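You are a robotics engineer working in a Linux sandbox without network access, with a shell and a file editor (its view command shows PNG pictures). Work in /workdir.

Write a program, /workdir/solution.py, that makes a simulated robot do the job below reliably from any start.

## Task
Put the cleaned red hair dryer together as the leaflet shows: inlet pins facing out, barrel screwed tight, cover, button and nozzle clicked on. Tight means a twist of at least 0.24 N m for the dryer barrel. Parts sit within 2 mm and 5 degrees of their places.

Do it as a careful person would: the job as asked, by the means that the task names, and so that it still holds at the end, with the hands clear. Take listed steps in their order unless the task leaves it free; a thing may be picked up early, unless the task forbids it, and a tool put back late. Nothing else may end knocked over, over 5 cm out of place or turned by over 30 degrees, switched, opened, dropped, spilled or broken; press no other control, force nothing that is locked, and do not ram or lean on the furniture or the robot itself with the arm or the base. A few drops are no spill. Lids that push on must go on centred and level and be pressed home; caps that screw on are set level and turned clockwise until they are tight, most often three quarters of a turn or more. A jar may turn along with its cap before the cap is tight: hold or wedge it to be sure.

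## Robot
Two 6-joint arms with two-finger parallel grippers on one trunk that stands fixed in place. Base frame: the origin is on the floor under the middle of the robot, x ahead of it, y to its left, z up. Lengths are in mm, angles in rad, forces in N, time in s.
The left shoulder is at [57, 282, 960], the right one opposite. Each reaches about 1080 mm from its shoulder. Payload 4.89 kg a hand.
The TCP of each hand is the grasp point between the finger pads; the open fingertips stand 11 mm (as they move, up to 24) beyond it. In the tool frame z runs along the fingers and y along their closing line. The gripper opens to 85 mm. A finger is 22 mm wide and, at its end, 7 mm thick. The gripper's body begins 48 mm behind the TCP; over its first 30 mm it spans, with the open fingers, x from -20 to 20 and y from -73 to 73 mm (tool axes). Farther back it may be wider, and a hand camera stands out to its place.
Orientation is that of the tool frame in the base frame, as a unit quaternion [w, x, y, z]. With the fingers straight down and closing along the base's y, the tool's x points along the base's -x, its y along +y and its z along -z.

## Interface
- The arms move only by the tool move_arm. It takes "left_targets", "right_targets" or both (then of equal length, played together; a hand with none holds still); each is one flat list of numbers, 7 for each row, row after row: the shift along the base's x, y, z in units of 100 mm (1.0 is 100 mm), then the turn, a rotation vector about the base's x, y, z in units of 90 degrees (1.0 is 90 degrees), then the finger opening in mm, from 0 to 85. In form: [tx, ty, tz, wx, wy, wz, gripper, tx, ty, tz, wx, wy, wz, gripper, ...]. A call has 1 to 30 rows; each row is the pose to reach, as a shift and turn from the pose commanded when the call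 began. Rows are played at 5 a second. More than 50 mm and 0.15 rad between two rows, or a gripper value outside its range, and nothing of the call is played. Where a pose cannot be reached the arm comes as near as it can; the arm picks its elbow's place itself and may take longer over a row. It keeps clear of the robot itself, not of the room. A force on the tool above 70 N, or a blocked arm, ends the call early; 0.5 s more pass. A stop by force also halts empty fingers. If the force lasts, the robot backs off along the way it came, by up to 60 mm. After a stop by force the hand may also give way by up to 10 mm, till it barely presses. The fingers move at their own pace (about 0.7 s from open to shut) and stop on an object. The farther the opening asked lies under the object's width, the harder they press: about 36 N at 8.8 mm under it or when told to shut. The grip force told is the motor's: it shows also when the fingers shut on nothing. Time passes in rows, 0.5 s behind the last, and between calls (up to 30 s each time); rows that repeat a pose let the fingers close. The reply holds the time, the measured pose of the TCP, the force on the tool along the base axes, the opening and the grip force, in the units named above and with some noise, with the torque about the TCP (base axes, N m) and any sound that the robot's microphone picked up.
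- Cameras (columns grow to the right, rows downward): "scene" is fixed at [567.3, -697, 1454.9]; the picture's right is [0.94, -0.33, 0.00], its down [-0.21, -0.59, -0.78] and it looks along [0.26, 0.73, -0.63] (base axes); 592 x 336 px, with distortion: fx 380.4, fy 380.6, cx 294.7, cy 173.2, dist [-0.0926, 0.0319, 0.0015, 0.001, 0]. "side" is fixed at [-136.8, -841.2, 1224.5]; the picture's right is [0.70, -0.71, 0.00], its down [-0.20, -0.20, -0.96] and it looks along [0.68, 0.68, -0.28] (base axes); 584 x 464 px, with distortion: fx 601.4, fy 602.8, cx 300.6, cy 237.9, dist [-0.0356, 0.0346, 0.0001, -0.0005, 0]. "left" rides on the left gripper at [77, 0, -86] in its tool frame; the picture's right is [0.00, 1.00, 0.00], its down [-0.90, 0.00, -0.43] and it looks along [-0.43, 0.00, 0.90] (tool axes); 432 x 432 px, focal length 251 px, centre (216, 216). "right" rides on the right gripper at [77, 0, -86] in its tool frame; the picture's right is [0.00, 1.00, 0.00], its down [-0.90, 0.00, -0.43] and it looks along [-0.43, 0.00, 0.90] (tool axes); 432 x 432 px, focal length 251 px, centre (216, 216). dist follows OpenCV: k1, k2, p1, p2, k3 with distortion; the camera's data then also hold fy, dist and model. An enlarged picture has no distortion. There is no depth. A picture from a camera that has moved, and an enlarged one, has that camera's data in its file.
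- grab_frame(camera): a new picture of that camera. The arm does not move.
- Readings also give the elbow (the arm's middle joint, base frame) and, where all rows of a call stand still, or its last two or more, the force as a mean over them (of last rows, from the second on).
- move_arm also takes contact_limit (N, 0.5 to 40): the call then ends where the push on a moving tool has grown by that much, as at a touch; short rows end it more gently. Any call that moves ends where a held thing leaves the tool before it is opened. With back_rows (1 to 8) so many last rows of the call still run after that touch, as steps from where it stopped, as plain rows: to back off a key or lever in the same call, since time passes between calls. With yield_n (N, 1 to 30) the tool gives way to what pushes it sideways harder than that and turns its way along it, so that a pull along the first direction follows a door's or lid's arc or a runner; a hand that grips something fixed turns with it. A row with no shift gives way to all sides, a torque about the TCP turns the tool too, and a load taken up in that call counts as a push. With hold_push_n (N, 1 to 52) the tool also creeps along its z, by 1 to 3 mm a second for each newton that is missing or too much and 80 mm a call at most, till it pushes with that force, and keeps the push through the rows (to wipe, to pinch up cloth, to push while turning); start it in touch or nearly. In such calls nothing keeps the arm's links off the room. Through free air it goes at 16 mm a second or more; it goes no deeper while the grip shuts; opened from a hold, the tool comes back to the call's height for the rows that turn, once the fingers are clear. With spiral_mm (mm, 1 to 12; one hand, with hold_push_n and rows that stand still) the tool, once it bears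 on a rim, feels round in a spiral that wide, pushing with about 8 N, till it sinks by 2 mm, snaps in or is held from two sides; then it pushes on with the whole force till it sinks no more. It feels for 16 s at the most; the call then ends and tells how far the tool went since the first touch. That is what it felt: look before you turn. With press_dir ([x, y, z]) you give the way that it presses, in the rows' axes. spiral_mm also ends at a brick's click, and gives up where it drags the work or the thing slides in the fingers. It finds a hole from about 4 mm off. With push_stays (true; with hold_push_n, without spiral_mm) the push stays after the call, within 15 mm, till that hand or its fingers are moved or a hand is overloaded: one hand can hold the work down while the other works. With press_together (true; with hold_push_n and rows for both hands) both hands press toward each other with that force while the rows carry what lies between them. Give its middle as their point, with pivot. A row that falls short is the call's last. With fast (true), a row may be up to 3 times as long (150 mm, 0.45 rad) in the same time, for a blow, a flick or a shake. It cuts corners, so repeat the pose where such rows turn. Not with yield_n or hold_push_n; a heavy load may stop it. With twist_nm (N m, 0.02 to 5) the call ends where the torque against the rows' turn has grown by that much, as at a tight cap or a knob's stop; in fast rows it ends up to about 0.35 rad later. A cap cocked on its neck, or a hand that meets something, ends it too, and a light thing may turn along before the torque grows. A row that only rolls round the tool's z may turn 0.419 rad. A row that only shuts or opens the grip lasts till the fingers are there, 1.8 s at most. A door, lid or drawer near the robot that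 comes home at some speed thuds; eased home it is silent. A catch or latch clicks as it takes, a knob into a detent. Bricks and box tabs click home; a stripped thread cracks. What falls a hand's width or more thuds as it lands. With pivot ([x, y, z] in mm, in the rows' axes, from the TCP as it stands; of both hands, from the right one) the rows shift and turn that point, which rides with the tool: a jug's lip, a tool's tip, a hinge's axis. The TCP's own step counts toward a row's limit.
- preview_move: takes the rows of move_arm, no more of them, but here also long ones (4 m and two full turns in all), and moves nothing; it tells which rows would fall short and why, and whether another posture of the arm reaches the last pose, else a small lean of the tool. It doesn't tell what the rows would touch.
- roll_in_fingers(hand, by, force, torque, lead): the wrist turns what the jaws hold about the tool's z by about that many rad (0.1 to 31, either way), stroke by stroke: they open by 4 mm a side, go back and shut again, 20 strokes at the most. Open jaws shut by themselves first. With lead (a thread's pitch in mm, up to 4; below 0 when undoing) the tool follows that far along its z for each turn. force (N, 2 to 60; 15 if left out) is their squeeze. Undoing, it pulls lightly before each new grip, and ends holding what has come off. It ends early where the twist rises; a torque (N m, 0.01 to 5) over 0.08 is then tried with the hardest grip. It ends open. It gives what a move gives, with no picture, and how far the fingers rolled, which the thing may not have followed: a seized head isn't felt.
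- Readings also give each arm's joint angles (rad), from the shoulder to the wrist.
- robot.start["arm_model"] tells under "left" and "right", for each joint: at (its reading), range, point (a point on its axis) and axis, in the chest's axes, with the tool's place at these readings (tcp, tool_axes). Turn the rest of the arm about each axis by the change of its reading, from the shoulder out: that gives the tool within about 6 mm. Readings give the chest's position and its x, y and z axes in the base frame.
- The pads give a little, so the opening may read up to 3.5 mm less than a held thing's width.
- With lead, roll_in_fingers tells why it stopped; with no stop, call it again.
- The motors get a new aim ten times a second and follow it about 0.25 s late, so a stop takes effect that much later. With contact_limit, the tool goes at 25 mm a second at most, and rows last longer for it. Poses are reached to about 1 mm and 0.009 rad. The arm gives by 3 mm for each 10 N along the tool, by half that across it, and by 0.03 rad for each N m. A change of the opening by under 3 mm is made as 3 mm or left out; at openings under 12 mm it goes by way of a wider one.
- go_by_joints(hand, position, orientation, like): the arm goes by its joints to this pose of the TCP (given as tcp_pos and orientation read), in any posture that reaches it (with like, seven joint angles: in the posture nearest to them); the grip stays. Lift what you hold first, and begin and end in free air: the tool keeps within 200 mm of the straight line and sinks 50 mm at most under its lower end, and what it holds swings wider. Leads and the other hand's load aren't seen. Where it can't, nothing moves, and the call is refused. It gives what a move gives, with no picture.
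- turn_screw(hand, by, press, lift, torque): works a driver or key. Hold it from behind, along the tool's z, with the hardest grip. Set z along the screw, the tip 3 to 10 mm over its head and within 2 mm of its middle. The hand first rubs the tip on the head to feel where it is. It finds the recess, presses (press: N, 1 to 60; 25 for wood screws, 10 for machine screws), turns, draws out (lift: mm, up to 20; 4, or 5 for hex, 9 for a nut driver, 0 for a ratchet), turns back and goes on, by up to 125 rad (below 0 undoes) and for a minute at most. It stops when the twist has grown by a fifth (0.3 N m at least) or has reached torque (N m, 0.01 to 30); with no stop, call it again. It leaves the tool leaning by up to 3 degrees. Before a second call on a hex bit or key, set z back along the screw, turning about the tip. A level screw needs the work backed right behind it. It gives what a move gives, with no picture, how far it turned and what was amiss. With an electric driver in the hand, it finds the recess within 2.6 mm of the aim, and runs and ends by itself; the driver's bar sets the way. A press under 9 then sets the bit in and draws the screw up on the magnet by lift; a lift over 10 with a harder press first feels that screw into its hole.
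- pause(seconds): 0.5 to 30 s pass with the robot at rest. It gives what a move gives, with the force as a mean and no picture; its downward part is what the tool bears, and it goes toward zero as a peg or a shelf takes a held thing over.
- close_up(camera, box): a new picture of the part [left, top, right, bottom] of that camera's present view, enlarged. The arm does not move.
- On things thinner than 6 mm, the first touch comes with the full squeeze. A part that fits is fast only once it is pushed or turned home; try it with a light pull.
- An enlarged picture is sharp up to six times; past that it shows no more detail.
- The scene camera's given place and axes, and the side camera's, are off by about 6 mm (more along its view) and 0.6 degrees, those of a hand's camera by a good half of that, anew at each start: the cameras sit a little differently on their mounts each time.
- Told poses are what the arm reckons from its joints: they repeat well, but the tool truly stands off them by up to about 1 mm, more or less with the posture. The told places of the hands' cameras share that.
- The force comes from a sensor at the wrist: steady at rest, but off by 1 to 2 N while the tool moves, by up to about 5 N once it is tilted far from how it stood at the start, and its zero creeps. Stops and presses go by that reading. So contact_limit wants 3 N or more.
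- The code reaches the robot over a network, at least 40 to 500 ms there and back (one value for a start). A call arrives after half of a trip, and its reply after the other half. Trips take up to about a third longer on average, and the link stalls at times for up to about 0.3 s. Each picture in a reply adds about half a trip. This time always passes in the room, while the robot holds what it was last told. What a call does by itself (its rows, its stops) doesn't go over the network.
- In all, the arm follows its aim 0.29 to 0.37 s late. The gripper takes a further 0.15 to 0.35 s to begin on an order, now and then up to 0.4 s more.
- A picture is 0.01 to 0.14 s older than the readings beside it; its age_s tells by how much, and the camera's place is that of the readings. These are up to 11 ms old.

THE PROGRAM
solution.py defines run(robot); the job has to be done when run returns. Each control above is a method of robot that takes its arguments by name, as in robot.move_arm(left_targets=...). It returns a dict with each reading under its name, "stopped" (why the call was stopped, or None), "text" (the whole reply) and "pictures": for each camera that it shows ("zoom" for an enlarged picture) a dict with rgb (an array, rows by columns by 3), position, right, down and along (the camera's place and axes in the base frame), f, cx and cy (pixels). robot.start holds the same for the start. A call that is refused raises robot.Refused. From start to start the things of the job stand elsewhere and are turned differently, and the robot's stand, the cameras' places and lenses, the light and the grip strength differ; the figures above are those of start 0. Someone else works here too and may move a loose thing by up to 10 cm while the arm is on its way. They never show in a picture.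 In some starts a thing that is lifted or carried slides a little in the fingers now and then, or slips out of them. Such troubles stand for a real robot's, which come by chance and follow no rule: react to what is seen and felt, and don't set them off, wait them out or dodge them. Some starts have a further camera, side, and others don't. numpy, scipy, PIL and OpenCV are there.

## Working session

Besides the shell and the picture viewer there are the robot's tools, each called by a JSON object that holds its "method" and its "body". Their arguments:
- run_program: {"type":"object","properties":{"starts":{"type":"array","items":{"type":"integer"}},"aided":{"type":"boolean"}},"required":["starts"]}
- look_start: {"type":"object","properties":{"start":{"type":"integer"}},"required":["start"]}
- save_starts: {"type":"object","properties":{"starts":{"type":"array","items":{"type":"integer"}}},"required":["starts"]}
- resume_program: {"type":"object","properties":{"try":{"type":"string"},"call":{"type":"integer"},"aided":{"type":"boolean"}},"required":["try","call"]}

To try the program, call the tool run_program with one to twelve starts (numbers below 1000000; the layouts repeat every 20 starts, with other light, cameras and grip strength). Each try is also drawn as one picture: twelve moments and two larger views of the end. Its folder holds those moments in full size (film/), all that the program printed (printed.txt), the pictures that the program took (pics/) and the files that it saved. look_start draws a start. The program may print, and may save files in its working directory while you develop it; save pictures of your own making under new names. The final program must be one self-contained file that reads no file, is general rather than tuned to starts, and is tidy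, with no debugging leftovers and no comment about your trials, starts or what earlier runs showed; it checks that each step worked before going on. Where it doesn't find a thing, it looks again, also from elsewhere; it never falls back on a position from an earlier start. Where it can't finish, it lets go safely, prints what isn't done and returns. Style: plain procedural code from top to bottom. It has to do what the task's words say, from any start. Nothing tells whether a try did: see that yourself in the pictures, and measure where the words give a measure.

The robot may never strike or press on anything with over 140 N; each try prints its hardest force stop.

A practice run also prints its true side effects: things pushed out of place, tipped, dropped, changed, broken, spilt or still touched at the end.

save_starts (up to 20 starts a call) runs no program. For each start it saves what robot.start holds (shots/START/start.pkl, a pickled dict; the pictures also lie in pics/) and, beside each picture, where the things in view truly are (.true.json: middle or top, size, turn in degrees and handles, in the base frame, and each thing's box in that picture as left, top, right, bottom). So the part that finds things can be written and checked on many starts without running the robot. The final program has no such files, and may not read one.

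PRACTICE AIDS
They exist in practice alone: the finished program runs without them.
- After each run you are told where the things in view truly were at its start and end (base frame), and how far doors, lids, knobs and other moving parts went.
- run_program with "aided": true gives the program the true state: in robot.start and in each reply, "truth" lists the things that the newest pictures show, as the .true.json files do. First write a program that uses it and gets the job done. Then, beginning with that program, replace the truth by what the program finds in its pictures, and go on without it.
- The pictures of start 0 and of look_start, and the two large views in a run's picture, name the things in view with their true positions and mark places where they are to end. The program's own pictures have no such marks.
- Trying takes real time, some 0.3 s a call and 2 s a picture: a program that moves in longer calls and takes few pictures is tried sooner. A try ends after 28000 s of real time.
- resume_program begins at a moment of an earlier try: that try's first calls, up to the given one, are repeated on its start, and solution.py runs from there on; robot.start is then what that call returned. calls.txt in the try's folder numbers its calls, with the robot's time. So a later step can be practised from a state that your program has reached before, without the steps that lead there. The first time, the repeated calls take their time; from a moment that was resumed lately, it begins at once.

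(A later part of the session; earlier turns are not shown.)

```bash
cd /workdir && wc -l solution.py && head -30 solution.py && ls runs | tail -10 && cat dev/final.sh
```

```text
2150 solution.py
"""Assembles the red hair dryer in the order of its leaflet.

Parts are found in the hand cameras by matching small edge models, stood upright where they lie or are out of
reach, measured again in the fingers, fitted by feel and checked by eye. Lengths are in mm, angles in degrees.
"""
from functools import lru_cache
from itertools import product

import cv2
import numpy as np
from scipy.spatial import cKDTree
from scipy.spatial.transform import Rotation

HANDS = ("left", "right")
X, Y, Z = np.eye(3)


# ---------------------------------------------------------------- poses (4 x 4 matrices)

def unit(v):
    v = np.asarray(v, float)
    return v / (np.linalg.norm(v, axis=-1, keepdims=True) + 1e-12)


def shift(x=0.0, y=0.0, z=0.0):
    pose = np.eye(4)
    pose[:3, 3] = x, y, z
    return pose


042_start354
043_start355
043_start356
043_start364
043_start367
043_start384
043_start387
043_start404
043_start407
044_start364
#!/bin/bash
# the final build: no dev files, two blank lines between sections
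cd /workdir
python3 - <<'P'
import glob
open('solution.py','w').write('\n\n\n'.join(open(f).read().strip('\n') for f in sorted(glob.glob('src/*.py')))+'\n')
P
python3 -m py_compile solution.py
```

{"method": "run_program", "body": {"starts": [357,358,359,360,361,362,363,365]}}

```text
start 357: the program ran to its end; ended at 1303 s after 572 calls; force stops 0; side effects: none; picture: runs/045_start357/film.png
truly, at the start (base frame, mm): lint filter middle [797.0, 282.0, 759.0], turned 178.0 degrees; hair guard middle [817.0, 385.0, 757.0], turned 59.0 degrees; fan wheel middle [979.0, 369.0, 757.0], turned -26.0 degrees; dryer motor middle [891.0, 278.0, 770.0], turned -79.0 degrees; heater coil middle [913.0, 195.0, 785.0], turned -90.0 degrees; heat sleeve middle [902.0, 114.0, 787.0], turned -155.0 degrees; front grille middle [917.0, -62.0, 762.0], turned -87.0 degrees; heat switch middle [875.0, -139.0, 770.0], turned 31.0 degrees; fan switch middle [689.0, -131.0, 758.0], turned 59.0 degrees; cord inlet middle [945.0, -209.0, 765.0], turned -57.0 degrees; dryer barrel middle [913.0, 30.0, 803.0], turned -90.0 degrees; dryer nozzle middle [953.0, -305.0, 773.0], turned 49.0 degrees; handle cover middle [819.0, -118.0, 761.0], turned 82.0 degrees; cool button middle [744.0, -288.0, 746.0], turned -86.0 degrees; dryer housing middle [790.0, 61.0, 781.0], turned -90.0 degrees; dryer board middle [845.0, 75.0, 759.0], turned -90.0 degrees
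truly, at the end (base frame, mm): lint filter middle [791.0, 125.0, 763.0], turned -180.0 degrees; hair guard middle [791.0, 125.0, 776.0], turned 53.0 degrees; fan wheel middle [790.0, 125.0, 792.0], turned -20.0 degrees; dryer motor middle [790.0, 125.0, 822.0], turned -81.0 degrees; heater coil middle [790.0, 125.0, 845.0], turned -123.0 degrees; heat sleeve middle [791.0, 125.0, 847.0], turned -123.0 degrees; front grille middle [791.0, 125.0, 906.0], turned -57.0 degrees; heat switch middle [791.0, 45.0, 782.0], turned 90.0 degrees; fan switch middle [791.0, 13.0, 782.0], turned 90.0 degrees; cord inlet middle [791.0, -22.0, 777.0], turned -90.0 degrees; dryer barrel middle [791.0, 125.0, 851.0], turned 122.0 degrees; dryer nozzle middle [791.0, 125.0, 923.0], turned 90.0 degrees; handle cover middle [791.0, 23.0, 792.0], turned -90.0 degrees; cool button middle [791.0, 68.0, 800.0], turned -106.0 degrees
the right arm was stopped: stopped in row 18 (right hand): the held thing left the tool; the commanded pose is now the measured one
The hair dryer is put together.

start 358: the program ran to its end; ended at 1100 s after 519 calls; force stops 0; side effects: none; picture: runs/045_start358/film.png
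truly, at the start (base frame, mm): lint filter middle [698.0, 188.0, 747.0], turned 102.0 degrees; hair guard middle [805.0, 480.0, 756.0], turned -7.0 degrees; fan wheel middle [961.0, 475.0, 761.0], turned 67.0 degrees; dryer motor middle [944.0, 309.0, 770.0], turned 171.0 degrees; heater coil middle [874.0, 232.0, 785.0], turned -81.0 degrees; heat sleeve middle [913.0, 172.0, 787.0], turned -90.0 degrees; front grille middle [817.0, -38.0, 762.0], turned -78.0 degrees; heat switch middle [978.0, -105.0, 758.0], turned -92.0 degrees; fan switch middle [695.0, -67.0, 758.0], turned -119.0 degrees; cord inlet middle [829.0, -148.0, 765.0], turned 143.0 degrees; dryer barrel middle [890.0, 69.0, 784.0], turned 98.0 degrees; dryer nozzle middle [913.0, -103.0, 785.0], turned -90.0 degrees; handle cover middle [892.0, -256.0, 755.0], turned 151.0 degrees; cool button middle [641.0, -206.0, 746.0], turned 37.0 degrees; dryer housing middle [790.0, 111.0, 781.0], turned -90.0 degrees; yellow t-shirt middle [853.0, -435.0, 775.0], its own corners (two of the hem, then the upper outer ends) [[773.0, -429.0, 742.0], [852.0, -410.0, 741.0], [870.0, -534.0, 741.0], [793.0, -362.0, 743.0]], the middle of its top edge [946.0, -487.0, 742.0], 18% lying open
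truly, at the end (base frame, mm): lint filter middle [790.0, 174.0, 763.0], turned 101.0 degrees; hair guard middle [789.0, 174.0, 776.0], turned -101.0 degrees; fan wheel middle [790.0, 175.0, 792.0], turned 24.0 degrees; dryer motor middle [789.0, 174.0, 822.0], turned 171.0 degrees; heater coil middle [790.0, 174.0, 845.0], turned -60.0 degrees; heat sleeve middle [790.0, 175.0, 847.0], turned -89.0 degrees; front grille middle [790.0, 175.0, 906.0], turned -65.0 degrees; heat switch middle [791.0, 94.0, 782.0], turned -90.0 degrees; fan switch middle [791.0, 63.0, 782.0], turned -90.0 degrees; cord inlet middle [791.0, 28.0, 777.0], turned -90.0 degrees; dryer barrel middle [790.0, 175.0, 851.0], turned -66.0 degrees; dryer nozzle middle [790.0, 175.0, 923.0], turned -89.0 degrees; handle cover middle [790.0, 73.0, 792.0], turned -90.0 degrees; cool button middle [791.0, 118.0, 800.0], turned 39.0 degrees
The hair dryer is put together.

start 359: the program ran to its end; ended at 1155 s after 546 calls; force stops 0; side effects: none; picture: runs/045_start359/film.png
truly, at the start (base frame, mm): lint filter middle [716.0, 261.0, 755.0], turned 135.0 degrees; hair guard middle [834.0, 343.0, 757.0], turned 36.0 degrees; fan wheel middle [988.0, 404.0, 756.0], turned -88.0 degrees; dryer motor middle [938.0, 286.0, 770.0], turned 26.0 degrees; heater coil middle [913.0, 195.0, 785.0], turned -90.0 degrees; heat sleeve middle [698.0, -28.0, 775.0], turned 94.0 degrees; front grille middle [905.0, -62.0, 762.0], turned -90.0 degrees; heat switch middle [706.0, -92.0, 758.0], turned -23.0 degrees; fan switch middle [999.0, -223.0, 752.0], turned 10.0 degrees; cord inlet middle [748.0, -305.0, 753.0], turned 26.0 degrees; dryer barrel middle [652.0, 57.0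, 772.0], turned -179.0 degrees; dryer nozzle middle [682.0, -167.0, 773.0], turned 129.0 degrees; handle cover middle [825.0, -170.0, 761.0], turned -90.0 degrees; cool button middle [804.0, -311.0, 746.0], turned 24.0 degrees; dryer housing middle [790.0, 61.0, 781.0], turned -90.0 degrees; yellow t-shirt middle [853.0, -485.0, 775.0], its own corners (two of the hem, then the upper outer ends) [[773.0, -479.0, 742.0], [852.0, -460.0, 741.0], [870.0, -584.0, 741.0], [793.0, -412.0, 743.0]], the middle of its top edge [946.0, -537.0, 742.0], 18% lying open
truly, at the end (base frame, mm): lint filter middle [791.0, 124.0, 763.0], turned 135.0 degrees; hair guard middle [790.0, 124.0, 776.0], turned 33.0 degrees; fan wheel middle [790.0, 124.0, 792.0], turned -102.0 degrees; dryer motor middle [790.0, 124.0, 822.0], turned 18.0 degrees; heater coil middle [790.0, 124.0, 845.0], turned -90.0 degrees; heat sleeve middle [790.0, 125.0, 847.0], turned 105.0 degrees; front grille middle [790.0, 124.0, 906.0], turned -54.0 degrees; heat switch middle [791.0, 44.0, 782.0], turned -89.0 degrees; fan switch middle [791.0, 12.0, 782.0], turned -89.0 degrees; cord inlet middle [791.0, -23.0, 777.0], turned -90.0 degrees; dryer barrel middle [790.0, 124.0, 851.0], turned -112.0 degrees; dryer nozzle middle [790.0, 124.0, 923.0], turned 90.0 degrees; handle cover middle [790.0, 22.0, 792.0], turned -90.0 degrees; cool button middle [790.0, 67.0, 800.0], turned 23.0 degrees
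The hair dryer is put together.

start 360: the program ran to its end; ended at 1157 s after 515 calls; force stops 0; side effects: none; picture: runs/045_start360/film.png
truly, at the start (base frame, mm): lint filter middle [691.0, 144.0, 747.0], turned 92.0 degrees; hair guard middle [809.0, 409.0, 757.0], turned 178.0 degrees; fan wheel middle [981.0, 462.0, 757.0], turned -42.0 degrees; dryer motor middle [905.0, 330.0, 770.0], turned -90.0 degrees; heater coil middle [883.0, 234.0, 785.0], turned -38.0 degrees; heat sleeve middle [918.0, 162.0, 787.0], turned -173.0 degrees; front grille middle [905.0, -12.0, 762.0], turned -90.0 degrees; heat switch middle [709.0, -111.0, 758.0], turned 39.0 degrees; fan switch middle [854.0, -57.0, 770.0], turned 0.0 degrees; cord inlet middle [850.0, -152.0, 765.0], turned 100.0 degrees; dryer barrel middle [913.0, 80.0, 803.0], turned -90.0 degrees; dryer nozzle middle [913.0, -103.0, 785.0], turned -90.0 degrees; handle cover middle [863.0, -263.0, 755.0], turned 26.0 degrees; cool button middle [697.0, -252.0, 746.0], turned 98.0 degrees; dryer housing middle [790.0, 111.0, 781.0], turned -90.0 degrees; dryer board middle [845.0, 125.0, 759.0], turned -90.0 degrees
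truly, at the end (base frame, mm): lint filter middle [790.0, 175.0, 763.0], turned 91.0 degrees; hair guard middle [790.0, 174.0, 776.0], turned 164.0 degrees; fan wheel middle [790.0, 174.0, 792.0], turned -49.0 degrees; dryer motor middle [790.0, 174.0, 822.0], turned -90.0 degrees; heater coil middle [790.0, 175.0, 845.0], turned -31.0 degrees; heat sleeve middle [790.0, 174.0, 847.0], turned -127.0 degrees; front grille middle [790.0, 175.0, 906.0], turned -90.0 degrees; heat switch middle [790.0, 95.0, 782.0], turned -90.0 degrees; fan switch middle [790.0, 62.0, 782.0], turned 90.0 degrees; cord inlet middle [790.0, 28.0, 777.0], turned -91.0 degrees; dryer barrel middle [790.0, 175.0, 851.0], turned 93.0 degrees; dryer nozzle middle [790.0, 175.0, 923.0], turned -90.0 degrees; handle cover middle [790.0, 73.0, 792.0], turned -90.0 degrees; cool button middle [790.0, 118.0, 800.0], turned 163.0 degrees
the dryer barrel is no longer under the fingers
The hair dryer is put together.

start 361: the program ran to its end; ended at 1355 s after 576 calls; force stops 0; side effects: none; picture: runs/045_start361/film.png
truly, at the start (base frame, mm): lint filter middle [812.0, 268.0, 759.0], turned 89.0 degrees; hair guard middle [767.0, 409.0, 757.0], turned -106.0 degrees; fan wheel middle [967.0, 421.0, 760.0], turned 154.0 degrees; dryer motor middle [905.0, 280.0, 770.0], turned -90.0 degrees; heater coil middle [884.0, 199.0, 785.0], turned 149.0 degrees; heat sleeve middle [909.0, 107.0, 787.0], turned -11.0 degrees; front grille middle [945.0, -69.0, 762.0], turned 158.0 degrees; heat switch middle [857.0, -306.0, 758.0], turned 151.0 degrees; fan switch middle [685.0, -138.0, 758.0], turned 64.0 degrees; cord inlet middle [946.0, -240.0, 765.0],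 turned -1.0 degrees; dryer barrel middle [913.0, 30.0, 803.0], turned -90.0 degrees; dryer nozzle middle [913.0, -153.0, 785.0], turned -90.0 degrees; handle cover middle [814.0, -139.0, 761.0], turned -77.0 degrees; cool button middle [840.0, -226.0, 758.0], turned -48.0 degrees; dryer housing middle [790.0, 61.0, 781.0], turned -90.0 degrees
truly, at the end (base frame, mm): lint filter middle [791.0, 124.0, 763.0], turned 89.0 degrees; hair guard middle [790.0, 124.0, 776.0], turned -118.0 degrees; fan wheel middle [790.0, 124.0, 792.0], turned 156.0 degrees; dryer motor middle [790.0, 124.0, 822.0], turned -105.0 degrees; heater coil middle [790.0, 124.0, 845.0], turned 151.0 degrees; heat sleeve middle [790.0, 124.0, 847.0], turned 27.0 degrees; front grille middle [790.0, 124.0, 906.0], turned 175.0 degrees; heat switch middle [791.0, 44.0, 782.0], turned -90.0 degrees; fan switch middle [791.0, 12.0, 782.0], turned 90.0 degrees; cord inlet middle [791.0, -23.0, 777.0], turned -90.0 degrees; dryer barrel middle [790.0, 124.0, 851.0], turned 115.0 degrees; dryer nozzle middle [790.0, 124.0, 923.0], turned 91.0 degrees; handle cover middle [790.0, 22.0, 792.0], turned -90.0 degrees; cool button middle [790.0, 67.0, 800.0], turned -51.0 degrees
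the left arm was stopped: stopped in row 5 (left hand): the held thing left the tool; the commanded pose is now the measured one
The hair dryer is put together.

start 362: the program ran to its end; ended at 971 s after 461 calls; force stops 0; side effects: none; picture: runs/045_start362/film.png
truly, at the start (base frame, mm): lint filter middle [723.0, 174.0, 757.0], turned -115.0 degrees; hair guard middle [810.0, 318.0, 757.0], turned 2.0 degrees; fan wheel middle [873.0, 395.0, 757.0], turned -84.0 degrees; dryer motor middle [909.0, 243.0, 770.0], turned 100.0 degrees; heater coil middle [857.0, 156.0, 785.0], turned -175.0 degrees; heat sleeve middle [881.0, 77.0, 787.0], turned -176.0 degrees; front grille middle [905.0, -112.0, 762.0], turned -90.0 degrees; heat switch middle [760.0, -150.0, 770.0], turned -90.0 degrees; fan switch middle [697.0, -180.0, 758.0], turned -3.0 degrees; cord inlet middle [721.0, -354.0, 753.0], turned 126.0 degrees; dryer barrel middle [913.0, -20.0, 803.0], turned -90.0 degrees; dryer nozzle middle [846.0, -376.0, 773.0], turned 80.0 degrees; handle cover middle [825.0, -220.0, 761.0], turned -90.0 degrees; cool button middle [938.0, -315.0, 758.0], turned 18.0 degrees; dryer housing middle [790.0, 11.0, 781.0], turned -90.0 degrees; dryer board middle [845.0, 25.0, 759.0], turned -90.0 degrees
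truly, at the end (base frame, mm): lint filter middle [790.0, 74.0, 763.0], turned -119.0 degrees; hair guard middle [790.0, 75.0, 776.0], turned -11.0 degrees; fan wheel middle [790.0, 74.0, 792.0], turned 170.0 degrees; dryer motor middle [791.0, 75.0, 822.0], turned 101.0 degrees; heater coil middle [790.0, 75.0, 845.0], turned -165.0 degrees; heat sleeve middle [790.0, 75.0, 847.0], turned -171.0 degrees; front grille middle [790.0, 75.0, 906.0], turned -89.0 degrees; heat switch middle [791.0, -6.0, 782.0], turned -90.0 degrees; fan switch middle [791.0, -37.0, 782.0], turned 90.0 degrees; cord inlet middle [791.0, -72.0, 777.0], turned -90.0 degrees; dryer barrel middle [790.0, 75.0, 851.0], turned 135.0 degrees; dryer nozzle middle [790.0, 75.0, 923.0], turned 90.0 degrees; handle cover middle [790.0, -27.0, 792.0], turned -90.0 degrees; cool button middle [790.0, 18.0, 800.0], turned 25.0 degrees
The hair dryer is put together.

start 363: the program ran to its end; ended at 1172 s after 510 calls; force stops 0; side effects: none; picture: runs/045_start363/film.png
truly, at the start (base frame, mm): lint filter middle [749.0, 198.0, 759.0], turned -93.0 degrees; hair guard middle [786.0, 370.0, 757.0], turned 105.0 degrees; fan wheel middle [881.0, 365.0, 762.0], turned 5.0 degrees; dryer motor middle [883.0, 227.0, 770.0], turned 89.0 degrees; heater coil middle [843.0, 152.0, 785.0], turned 71.0 degrees; heat sleeve middle [902.0, 96.0, 787.0], turned -90.0 degrees; front grille middle [905.0, -112.0, 762.0], turned -90.0 degrees; heat switch middle [888.0, -174.0, 770.0], turned 160.0 degrees; fan switch middle [812.0, -204.0, 770.0], turned -76.0 degrees; cord inlet middle [811.0, -351.0, 753.0], turned -76.0 degrees; dryer barrel middle [913.0, -20.0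, 803.0], turned -90.0 degrees; dryer nozzle middle [1035.0, -282.0, 762.0], turned -78.0 degrees; handle cover middle [681.0, -241.0, 749.0], turned -112.0 degrees; cool button middle [868.0, -278.0, 758.0], turned 138.0 degrees; dryer housing middle [790.0, 11.0, 781.0], turned -90.0 degrees; dryer board middle [845.0, 25.0, 759.0], turned -90.0 degrees
truly, at the end (base frame, mm): lint filter middle [790.0, 75.0, 763.0], turned -92.0 degrees; hair guard middle [790.0, 75.0, 776.0], turned 93.0 degrees; fan wheel middle [789.0, 75.0, 792.0], turned 1.0 degrees; dryer motor middle [789.0, 75.0, 822.0], turned 89.0 degrees; heater coil middle [789.0, 75.0, 845.0], turned 75.0 degrees; heat sleeve middle [789.0, 76.0, 847.0], turned -74.0 degrees; front grille middle [789.0, 75.0, 906.0], turned -89.0 degrees; heat switch middle [790.0, -5.0, 782.0], turned -90.0 degrees; fan switch middle [790.0, -36.0, 782.0], turned 90.0 degrees; cord inlet middle [790.0, -71.0, 777.0], turned -90.0 degrees; dryer barrel middle [789.0, 75.0, 851.0], turned 116.0 degrees; dryer nozzle middle [789.0, 75.0, 923.0], turned -89.0 degrees; handle cover middle [790.0, -27.0, 792.0], turned -90.0 degrees; cool button middle [790.0, 18.0, 800.0], turned 146.0 degrees
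the handle cover is no longer under the fingers
The hair dryer is put together.

start 365: the program ran to its end; ended at 1265 s after 618 calls; force stops 0; side effects: none; picture: runs/045_start365/film.png
truly, at the start (base frame, mm): lint filter middle [801.0, 284.0, 759.0], turned 156.0 degrees; hair guard middle [811.0, 437.0, 754.0], turned -99.0 degrees; fan wheel middle [932.0, 440.0, 758.0], turned 101.0 degrees; dryer motor middle [905.0, 280.0, 770.0], turned -90.0 degrees; heater coil middle [856.0, 209.0, 785.0], turned 88.0 degrees; heat sleeve middle [913.0, 122.0, 787.0], turned -90.0 degrees; front grille middle [905.0, -62.0, 762.0], turned -90.0 degrees; heat switch middle [944.0, -125.0, 770.0], turned 117.0 degrees; fan switch middle [910.0, -328.0, 758.0], turned -112.0 degrees; cord inlet middle [893.0, -295.0, 753.0], turned 161.0 degrees; dryer barrel middle [898.0, 37.0, 784.0], turned -2.0 degrees; dryer nozzle middle [999.0, -200.0, 773.0], turned -103.0 degrees; handle cover middle [666.0, -178.0, 749.0], turned -47.0 degrees; cool button middle [818.0, -308.0, 746.0], turned -49.0 degrees; dryer housing middle [790.0, 61.0, 781.0], turned -90.0 degrees; dryer board middle [845.0, 75.0, 759.0], turned -90.0 degrees
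truly, at the end (base frame, mm): lint filter middle [790.0, 124.0, 763.0], turned 149.0 degrees; hair guard middle [790.0, 125.0, 776.0], turned -172.0 degrees; fan wheel middle [790.0, 125.0, 792.0], turned 17.0 degrees; dryer motor middle [789.0, 125.0, 822.0], turned -89.0 degrees; heater coil middle [790.0, 125.0, 845.0], turned 95.0 degrees; heat sleeve middle [790.0, 125.0, 847.0], turned -79.0 degrees; front grille middle [790.0, 125.0, 906.0], turned -70.0 degrees; heat switch middle [791.0, 45.0, 782.0], turned 90.0 degrees; fan switch middle [791.0, 13.0, 782.0], turned -90.0 degrees; cord inlet middle [791.0, -22.0, 777.0], turned -90.0 degrees; dryer barrel middle [790.0, 125.0, 851.0], turned 5.0 degrees; dryer nozzle middle [790.0, 125.0, 923.0], turned -89.0 degrees; handle cover middle [790.0, 23.0, 792.0], turned -90.0 degrees; cool button middle [790.0, 68.0, 800.0], turned -94.0 degrees
the heat switch is no longer under the fingers
The hair dryer is put together.
```

```bash
cd /workdir && ls runs | tail -10 && for s in 357 360 361 363 365; do echo "== $s"; cat runs/045_start$s/printed.txt; done; cp solution.py /tmp/solution_045.py; md5sum solution.py
```

```text
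043_start407
044_start364
045_start357
045_start358
045_start359
045_start360
045_start361
045_start362
045_start363
045_start365
== 357
the right arm was stopped: stopped in row 18 (right hand): the held thing left the tool; the commanded pose is now the measured one
The hair dryer is put together.
== 360
the dryer barrel is no longer under the fingers
The hair dryer is put together.
== 361
the left arm was stopped: stopped in row 5 (left hand): the held thing left the tool; the commanded pose is now the measured one
The hair dryer is put together.
== 363
the handle cover is no longer under the fingers
The hair dryer is put together.
== 365
the heat switch is no longer under the fingers
The hair dryer is put together.
998da307666c062f3483c80c27f814b0  solution.py
```

View /workdir/runs/045_start357/film.png

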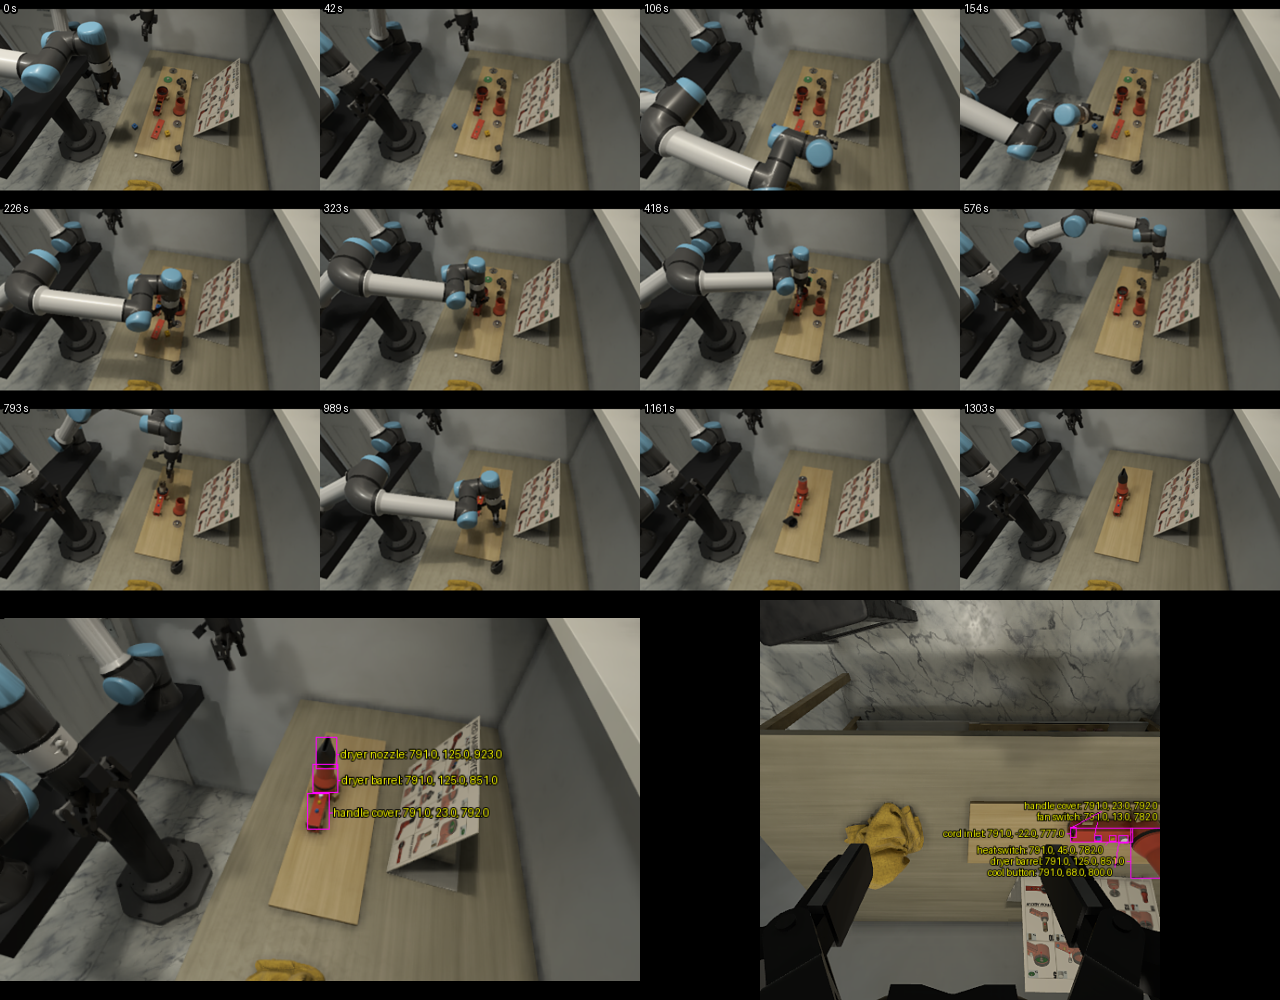

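{"method": "run_program", "body": {"starts": [427,366,368,369,370,371,372,373]}}

```text
start 427: the program ran to its end; ended at 1166 s after 527 calls; force stops 0; side effects: none; picture: runs/046_start427/film.png
truly, at the start (base frame, mm): lint filter middle [696.0, 181.0, 747.0], turned -76.0 degrees; hair guard middle [801.0, 315.0, 757.0], turned 28.0 degrees; fan wheel middle [897.0, 424.0, 750.0], turned 100.0 degrees; dryer motor middle [929.0, 251.0, 770.0], turned 17.0 degrees; heater coil middle [945.0, 140.0, 785.0], turned -173.0 degrees; heat sleeve middle [913.0, 72.0, 787.0], turned -90.0 degrees; front grille middle [899.0, -103.0, 762.0], turned -36.0 degrees; heat switch middle [705.0, -199.0, 758.0], turned 64.0 degrees; fan switch middle [908.0, -348.0, 758.0], turned -52.0 degrees; cord inlet middle [667.0, -260.0, 753.0], turned 174.0 degrees; dryer barrel middle [907.0, -5.0, 784.0], turned 177.0 degrees; dryer nozzle middle [980.0, -318.0, 779.0], turned 81.0 degrees; handle cover middle [825.0, -220.0, 761.0], turned -90.0 degrees; cool button middle [797.0, -370.0, 747.0], turned -15.0 degrees; dryer housing middle [790.0, 11.0, 781.0], turned -90.0 degrees; yellow t-shirt middle [853.0, -535.0, 775.0], its own corners (two of the hem, then the upper outer ends) [[773.0, -529.0, 742.0], [852.0, -510.0, 741.0], [870.0, -634.0, 741.0], [793.0, -462.0, 743.0]], the middle of its top edge [946.0, -587.0, 742.0], 18% lying open
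truly, at the end (base frame, mm): lint filter middle [791.0, 75.0, 763.0], turned -74.0 degrees; hair guard middle [790.0, 75.0, 776.0], turned 24.0 degrees; fan wheel middle [790.0, 75.0, 792.0], turned 67.0 degrees; dryer motor middle [790.0, 75.0, 822.0], turned 18.0 degrees; heater coil middle [790.0, 75.0, 845.0], turned -119.0 degrees; heat sleeve middle [789.0, 75.0, 847.0], turned -80.0 degrees; front grille middle [790.0, 75.0, 906.0], turned -34.0 degrees; heat switch middle [790.0, -5.0, 782.0], turned 90.0 degrees; fan switch middle [791.0, -37.0, 782.0], turned 90.0 degrees; cord inlet middle [791.0, -71.0, 777.0], turned -90.0 degrees; dryer barrel middle [790.0, 75.0, 851.0], turned 51.0 degrees; dryer nozzle middle [790.0, 75.0, 923.0], turned 91.0 degrees; handle cover middle [790.0, -27.0, 792.0], turned -90.0 degrees; cool button middle [790.0, 18.0, 800.0], turned -72.0 degrees
The hair dryer is put together.

start 366: the program ran to its end; ended at 1146 s after 538 calls; force stops 0; side effects: none; picture: runs/046_start366/film.png
truly, at the start (base frame, mm): lint filter middle [743.0, 197.0, 759.0], turned 0.0 degrees; hair guard middle [773.0, 320.0, 757.0], turned -150.0 degrees; fan wheel middle [965.0, 389.0, 758.0], turned -142.0 degrees; dryer motor middle [905.0, 230.0, 770.0], turned -90.0 degrees; heater coil middle [955.0, 133.0, 785.0], turned -170.0 degrees; heat sleeve middle [913.0, 72.0, 787.0], turned -90.0 degrees; front grille middle [905.0, -112.0, 762.0], turned -90.0 degrees; heat switch middle [735.0, -171.0, 770.0], turned -117.0 degrees; fan switch middle [987.0, -308.0, 752.0], turned 128.0 degrees; cord inlet middle [688.0, -307.0, 753.0], turned -9.0 degrees; dryer barrel middle [913.0, -20.0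, 803.0], turned -90.0 degrees; dryer nozzle middle [809.0, -371.0, 773.0], turned -120.0 degrees; handle cover middle [825.0, -220.0, 761.0], turned -90.0 degrees; cool button middle [915.0, -240.0, 758.0], turned -72.0 degrees; dryer housing middle [790.0, 11.0, 781.0], turned -90.0 degrees
truly, at the end (base frame, mm): lint filter middle [791.0, 76.0, 763.0], turned 0.0 degrees; hair guard middle [790.0, 76.0, 776.0], turned -156.0 degrees; fan wheel middle [790.0, 76.0, 792.0], turned 141.0 degrees; dryer motor middle [790.0, 75.0, 822.0], turned -90.0 degrees; heater coil middle [790.0, 75.0, 845.0], turned -120.0 degrees; heat sleeve middle [790.0, 75.0, 847.0], turned -72.0 degrees; front grille middle [790.0, 75.0, 906.0], turned -89.0 degrees; heat switch middle [791.0, -5.0, 782.0], turned -90.0 degrees; fan switch middle [791.0, -36.0, 782.0], turned 90.0 degrees; cord inlet middle [791.0, -71.0, 777.0], turned -90.0 degrees; dryer barrel middle [790.0, 75.0, 851.0], turned 123.0 degrees; dryer nozzle middle [790.0, 75.0, 923.0], turned 91.0 degrees; handle cover middle [791.0, -27.0, 792.0], turned -90.0 degrees; cool button middle [790.0, 18.0, 800.0], turned -68.0 degrees
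The hair dryer is put together.

start 368: the program ran to its end; ended at 3223 s after 1929 calls; force stops 0; side effects: td body tipped; td body on the floor; td heat on the floor; td speed on the floor; td inlet on the floor; td cover on the floor; picture: runs/046_start368/film.png
truly, at the start (base frame, mm): lint filter middle [700.0, 162.0, 747.0], turned 11.0 degrees; hair guard middle [772.0, 456.0, 757.0], turned 153.0 degrees; fan wheel middle [899.0, 457.0, 762.0], turned 80.0 degrees; dryer motor middle [945.0, 300.0, 770.0], turned -168.0 degrees; heater coil middle [864.0, 237.0, 785.0], turned -161.0 degrees; heat sleeve middle [885.0, 161.0, 787.0], turned 160.0 degrees; front grille middle [929.0, -37.0, 762.0], turned 106.0 degrees; heat switch middle [914.0, -271.0, 758.0], turned -23.0 degrees; fan switch middle [857.0, -102.0, 770.0], turned 32.0 degrees; cord inlet middle [833.0, -165.0, 765.0], turned 136.0 degrees; dryer barrel middle [913.0, 80.0, 803.0], turned -90.0 degrees; dryer nozzle middle [689.0, -139.0, 773.0], turned -95.0 degrees; handle cover middle [842.0, -262.0, 757.0], turned -68.0 degrees; cool button middle [926.0, -132.0, 758.0], turned -156.0 degrees; dryer housing middle [790.0, 111.0, 781.0], turned -90.0 degrees; dryer board middle [845.0, 125.0, 759.0], turned -90.0 degrees
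truly, at the end (base frame, mm): lint filter middle [700.0, 161.0, 747.0], turned 11.0 degrees; hair guard middle [771.0, 453.0, 757.0], turned 153.0 degrees; fan wheel middle [898.0, 455.0, 762.0], turned 80.0 degrees; dryer motor middle [945.0, 298.0, 770.0], turned -168.0 degrees; heater coil middle [864.0, 234.0, 785.0], turned -161.0 degrees; heat sleeve middle [885.0, 158.0, 787.0], turned 160.0 degrees; front grille middle [929.0, -39.0, 762.0], turned 106.0 degrees; heat switch middle [420.0, -283.0, 27.0], turned 86.0 degrees; fan switch middle [418.0, -314.0, 23.0], turned 86.0 degrees; cord inlet middle [420.0, -349.0, 19.0], turned -94.0 degrees; dryer barrel middle [913.0, 78.0, 803.0], turned -90.0 degrees; dryer nozzle middle [689.0, -139.0, 773.0], turned -95.0 degrees; handle cover middle [410.0, -303.0, 25.0], turned -94.0 degrees; cool button middle [404.0, -258.0, 30.0], turned -94.0 degrees
the cord inlet does not sit right
the cord inlet is not where it was
the cord inlet is not where it was
the cord inlet is not where it was
the cord inlet is not where it was
the cord inlet is not where it was
the cord inlet is not where it was
the cord inlet is not where it was
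the cord inlet is not where it was
the cord inlet is not where it was
the cool button does not sit right
the cool button is not where it was
the cool button is not where it was
the cool button is not where it was
the cool button is not to be seen
the cool button is not to be seen
the cool button is not to be seen
the cool button is not to be seen
the cool button is not to be seen
the cool button is not to be seen
the cool button is not to be seen
the cool button is not to be seen
Not done: cool button, lint filter, hair guard, fan wheel, dryer motor, heater coil, heat sleeve, dryer barrel, front grille, dryer nozzle

start 369: the program ran to its end; ended at 1359 s after 578 calls; force stops 0; side effects: none; picture: runs/046_start369/film.png
truly, at the start (base frame, mm): lint filter middle [790.0, 195.0, 759.0], turned -90.0 degrees; hair guard middle [798.0, 364.0, 757.0], turned 94.0 degrees; fan wheel middle [961.0, 405.0, 750.0], turned -119.0 degrees; dryer motor middle [905.0, 230.0, 770.0], turned -90.0 degrees; heater coil middle [953.0, 101.0, 785.0], turned -1.0 degrees; heat sleeve middle [880.0, 65.0, 787.0], turned 153.0 degrees; front grille middle [905.0, -112.0, 762.0], turned -90.0 degrees; heat switch middle [1007.0, -250.0, 758.0], turned 65.0 degrees; fan switch middle [951.0, -244.0, 770.0], turned -76.0 degrees; cord inlet middle [774.0, -310.0, 765.0], turned -55.0 degrees; dryer barrel middle [913.0, -20.0, 803.0], turned -90.0 degrees; dryer nozzle middle [864.0, -372.0, 773.0], turned 2.0 degrees; handle cover middle [664.0, -185.0, 749.0], turned 157.0 degrees; cool button middle [720.0, -273.0, 746.0], turned 33.0 degrees; dryer housing middle [790.0, 11.0, 781.0], turned -90.0 degrees
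truly, at the end (base frame, mm): lint filter middle [791.0, 75.0, 763.0], turned -90.0 degrees; hair guard middle [790.0, 75.0, 776.0], turned 81.0 degrees; fan wheel middle [790.0, 76.0, 792.0], turned -153.0 degrees; dryer motor middle [790.0, 75.0, 822.0], turned -90.0 degrees; heater coil middle [790.0, 75.0, 845.0], turned 0.0 degrees; heat sleeve middle [791.0, 75.0, 847.0], turned 168.0 degrees; front grille middle [791.0, 75.0, 906.0], turned -75.0 degrees; heat switch middle [791.0, -5.0, 782.0], turned 90.0 degrees; fan switch middle [791.0, -36.0, 782.0], turned 90.0 degrees; cord inlet middle [791.0, -71.0, 777.0], turned -90.0 degrees; dryer barrel middle [791.0, 75.0, 851.0], turned 116.0 degrees; dryer nozzle middle [791.0, 75.0, 924.0], turned -90.0 degrees; handle cover middle [791.0, -27.0, 792.0], turned -90.0 degrees; cool button middle [790.0, 18.0, 800.0], turned 38.0 degrees
the right arm was stopped: stopped in row 4 (right hand): the held thing left the tool; the commanded pose is now the measured one
The hair dryer is put together.

start 370: the program ran to its end; ended at 1145 s after 568 calls; force stops 0; side effects: none; picture: runs/046_start370/film.png
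truly, at the start (base frame, mm): lint filter middle [805.0, 267.0, 759.0], turned -132.0 degrees; hair guard middle [781.0, 422.0, 757.0], turned -90.0 degrees; fan wheel middle [971.0, 490.0, 757.0], turned -50.0 degrees; dryer motor middle [905.0, 330.0, 770.0], turned -90.0 degrees; heater coil middle [947.0, 211.0, 785.0], turned 149.0 degrees; heat sleeve middle [689.0, 128.0, 775.0], turned -55.0 degrees; front grille middle [905.0, -12.0, 762.0], turned -90.0 degrees; heat switch middle [823.0, -94.0, 770.0], turned 11.0 degrees; fan switch middle [841.0, -45.0, 770.0], turned -159.0 degrees; cord inlet middle [891.0, -136.0, 765.0], turned -145.0 degrees; dryer barrel middle [892.0, 87.0, 784.0], turned -164.0 degrees; dryer nozzle middle [824.0, -278.0, 773.0], turned -131.0 degrees; handle cover middle [912.0, -271.0, 757.0], turned -80.0 degrees; cool button middle [935.0, -130.0, 758.0], turned 14.0 degrees; dryer housing middle [790.0, 111.0, 781.0], turned -90.0 degrees; yellow t-shirt middle [853.0, -435.0, 775.0], its own corners (two of the hem, then the upper outer ends) [[773.0, -429.0, 742.0], [852.0, -410.0, 741.0], [870.0, -534.0, 741.0], [793.0, -362.0, 743.0]], the middle of its top edge [946.0, -487.0, 742.0], 18% lying open
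truly, at the end (base frame, mm): lint filter middle [791.0, 175.0, 763.0], turned -161.0 degrees; hair guard middle [790.0, 176.0, 776.0], turned -124.0 degrees; fan wheel middle [791.0, 175.0, 792.0], turned -71.0 degrees; dryer motor middle [791.0, 175.0, 822.0], turned -95.0 degrees; heater coil middle [790.0, 175.0, 845.0], turned 135.0 degrees; heat sleeve middle [790.0, 175.0, 847.0], turned -54.0 degrees; front grille middle [791.0, 175.0, 906.0], turned -60.0 degrees; heat switch middle [791.0, 95.0, 782.0], turned 90.0 degrees; fan switch middle [791.0, 63.0, 782.0], turned -90.0 degrees; cord inlet middle [791.0, 28.0, 777.0], turned -90.0 degrees; dryer barrel middle [790.0, 175.0, 851.0], turned 144.0 degrees; dryer nozzle middle [790.0, 175.0, 923.0], turned 91.0 degrees; handle cover middle [790.0, 73.0, 792.0], turned -90.0 degrees; cool button middle [790.0, 118.0, 800.0], turned 59.0 degrees
the cool button is no longer under the fingers
The hair dryer is put together.

start 371: the program ran to its end; ended at 1155 s after 514 calls; force stops 0; side effects: none; picture: runs/046_start371/film.png
truly, at the start (base frame, mm): lint filter middle [792.0, 270.0, 759.0], turned 136.0 degrees; hair guard middle [811.0, 413.0, 757.0], turned 157.0 degrees; fan wheel middle [979.0, 492.0, 756.0], turned -9.0 degrees; dryer motor middle [905.0, 330.0, 770.0], turned -90.0 degrees; heater coil middle [923.0, 254.0, 785.0], turned 38.0 degrees; heat sleeve middle [920.0, 183.0, 787.0], turned -59.0 degrees; front grille middle [905.0, -12.0, 762.0], turned -90.0 degrees; heat switch middle [667.0, -79.0, 758.0], turned -139.0 degrees; fan switch middle [684.0, -136.0, 758.0], turned 114.0 degrees; cord inlet middle [788.0, -249.0, 754.0],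 turned -38.0 degrees; dryer barrel middle [687.0, 224.0, 777.0], turned 21.0 degrees; dryer nozzle middle [984.0, -148.0, 779.0], turned -98.0 degrees; handle cover middle [778.0, -100.0, 761.0], turned 174.0 degrees; cool button middle [877.0, -163.0, 758.0], turned 87.0 degrees; dryer housing middle [790.0, 111.0, 781.0], turned -90.0 degrees; dryer board middle [845.0, 125.0, 759.0], turned -90.0 degrees
truly, at the end (base frame, mm): lint filter middle [790.0, 174.0, 763.0], turned 109.0 degrees; hair guard middle [790.0, 175.0, 776.0], turned 140.0 degrees; fan wheel middle [790.0, 175.0, 792.0], turned -24.0 degrees; dryer motor middle [789.0, 175.0, 822.0], turned -75.0 degrees; heater coil middle [789.0, 175.0, 845.0], turned -15.0 degrees; heat sleeve middle [789.0, 175.0, 847.0], turned -63.0 degrees; front grille middle [790.0, 175.0, 906.0], turned -67.0 degrees; heat switch middle [791.0, 95.0, 782.0], turned 90.0 degrees; fan switch middle [791.0, 63.0, 782.0], turned 90.0 degrees; cord inlet middle [791.0, 28.0, 777.0], turned -90.0 degrees; dryer barrel middle [790.0, 175.0, 851.0], turned 6.0 degrees; dryer nozzle middle [790.0, 175.0, 923.0], turned -89.0 degrees; handle cover middle [790.0, 73.0, 792.0], turned -90.0 degrees; cool button middle [790.0, 118.0, 800.0], turned 90.0 degrees
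The hair dryer is put together.

start 372: the program ran to its end; ended at 1134 s after 541 calls; force stops 0; side effects: none; picture: runs/046_start372/film.png
truly, at the start (base frame, mm): lint filter middle [742.0, 296.0, 759.0], turned -24.0 degrees; hair guard middle [767.0, 400.0, 757.0], turned -178.0 degrees; fan wheel middle [875.0, 436.0, 762.0], turned -157.0 degrees; dryer motor middle [932.0, 296.0, 770.0], turned -20.0 degrees; heater coil middle [830.0, 311.0, 785.0], turned -144.0 degrees; heat sleeve middle [685.0, 95.0, 775.0], turned -158.0 degrees; front grille middle [906.0, -33.0, 762.0], turned -164.0 degrees; heat switch middle [670.0, -121.0, 758.0], turned -149.0 degrees; fan switch middle [976.0, -252.0, 758.0], turned -82.0 degrees; cord inlet middle [694.0, -239.0, 753.0], turned 82.0 degrees; dryer barrel middle [882.0, 64.0, 784.0], turned -121.0 degrees; dryer nozzle middle [1002.0, -185.0, 773.0], turned -163.0 degrees; handle cover middle [810.0, -269.0, 757.0], turned -82.0 degrees; cool button middle [864.0, -192.0, 758.0], turned 156.0 degrees; yellow t-shirt middle [853.0, -435.0, 775.0], its own corners (two of the hem, then the upper outer ends) [[773.0, -429.0, 742.0], [852.0, -410.0, 741.0], [870.0, -534.0, 741.0], [793.0, -362.0, 743.0]], the middle of its top edge [946.0, -487.0, 742.0], 18% lying open; dryer housing middle [790.0, 111.0, 781.0], turned -90.0 degrees
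truly, at the end (base frame, mm): lint filter middle [791.0, 175.0, 763.0], turned -23.0 degrees; hair guard middle [791.0, 175.0, 776.0], turned 171.0 degrees; fan wheel middle [790.0, 175.0, 792.0], turned -166.0 degrees; dryer motor middle [790.0, 175.0, 822.0], turned -18.0 degrees; heater coil middle [791.0, 175.0, 845.0], turned -150.0 degrees; heat sleeve middle [790.0, 175.0, 847.0], turned -153.0 degrees; front grille middle [791.0, 176.0, 906.0], turned -149.0 degrees; heat switch middle [791.0, 95.0, 782.0], turned 90.0 degrees; fan switch middle [791.0, 64.0, 782.0], turned -90.0 degrees; cord inlet middle [791.0, 28.0, 777.0], turned -90.0 degrees; dryer barrel middle [791.0, 175.0, 851.0], turned 162.0 degrees; dryer nozzle middle [791.0, 175.0, 923.0], turned 90.0 degrees; handle cover middle [791.0, 73.0, 792.0], turned -90.0 degrees; cool button middle [791.0, 118.0, 800.0], turned 161.0 degrees
the cord inlet is no longer under the fingers
The hair dryer is put together.

start 373: the program ran to its end; ended at 1098 s after 486 calls; force stops 0; side effects: none; picture: runs/046_start373/film.png
truly, at the start (base frame, mm): lint filter middle [723.0, 181.0, 757.0], turned 24.0 degrees; hair guard middle [779.0, 276.0, 757.0], turned 161.0 degrees; fan wheel middle [940.0, 355.0, 762.0], turned 159.0 degrees; dryer motor middle [905.0, 220.0, 770.0], turned 4.0 degrees; heater coil middle [869.0, 139.0, 785.0], turned -56.0 degrees; heat sleeve middle [913.0, 72.0, 787.0], turned -90.0 degrees; front grille middle [905.0, -112.0, 762.0], turned -90.0 degrees; heat switch middle [813.0, -189.0, 770.0], turned -97.0 degrees; fan switch middle [988.0, -249.0, 758.0], turned 152.0 degrees; cord inlet middle [906.0, -322.0, 765.0],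 turned 180.0 degrees; dryer barrel middle [913.0, -20.0, 803.0], turned -90.0 degrees; dryer nozzle middle [988.0, -332.0, 773.0], turned -129.0 degrees; handle cover middle [778.0, -373.0, 755.0], turned 137.0 degrees; cool button middle [766.0, -243.0, 758.0], turned 5.0 degrees; dryer housing middle [790.0, 11.0, 781.0], turned -90.0 degrees; yellow t-shirt middle [853.0, -535.0, 775.0], its own corners (two of the hem, then the upper outer ends) [[773.0, -529.0, 742.0], [852.0, -510.0, 741.0], [870.0, -634.0, 741.0], [793.0, -462.0, 743.0]], the middle of its top edge [946.0, -587.0, 742.0], 18% lying open
truly, at the end (base frame, mm): lint filter middle [791.0, 75.0, 763.0], turned 17.0 degrees; hair guard middle [790.0, 74.0, 776.0], turned 147.0 degrees; fan wheel middle [790.0, 75.0, 792.0], turned 155.0 degrees; dryer motor middle [790.0, 75.0, 822.0], turned -1.0 degrees; heater coil middle [789.0, 76.0, 845.0], turned -59.0 degrees; heat sleeve middle [789.0, 75.0, 847.0], turned -63.0 degrees; front grille middle [790.0, 75.0, 906.0], turned -103.0 degrees; heat switch middle [791.0, -5.0, 782.0], turned -90.0 degrees; fan switch middle [791.0, -37.0, 782.0], turned -90.0 degrees; cord inlet middle [791.0, -72.0, 777.0], turned -90.0 degrees; dryer barrel middle [790.0, 75.0, 851.0], turned 114.0 degrees; dryer nozzle middle [790.0, 75.0, 924.0], turned 91.0 degrees; handle cover middle [790.0, -27.0, 792.0], turned -90.0 degrees; cool button middle [790.0, 18.0, 800.0], turned 1.0 degrees
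The hair dryer is put together.
```

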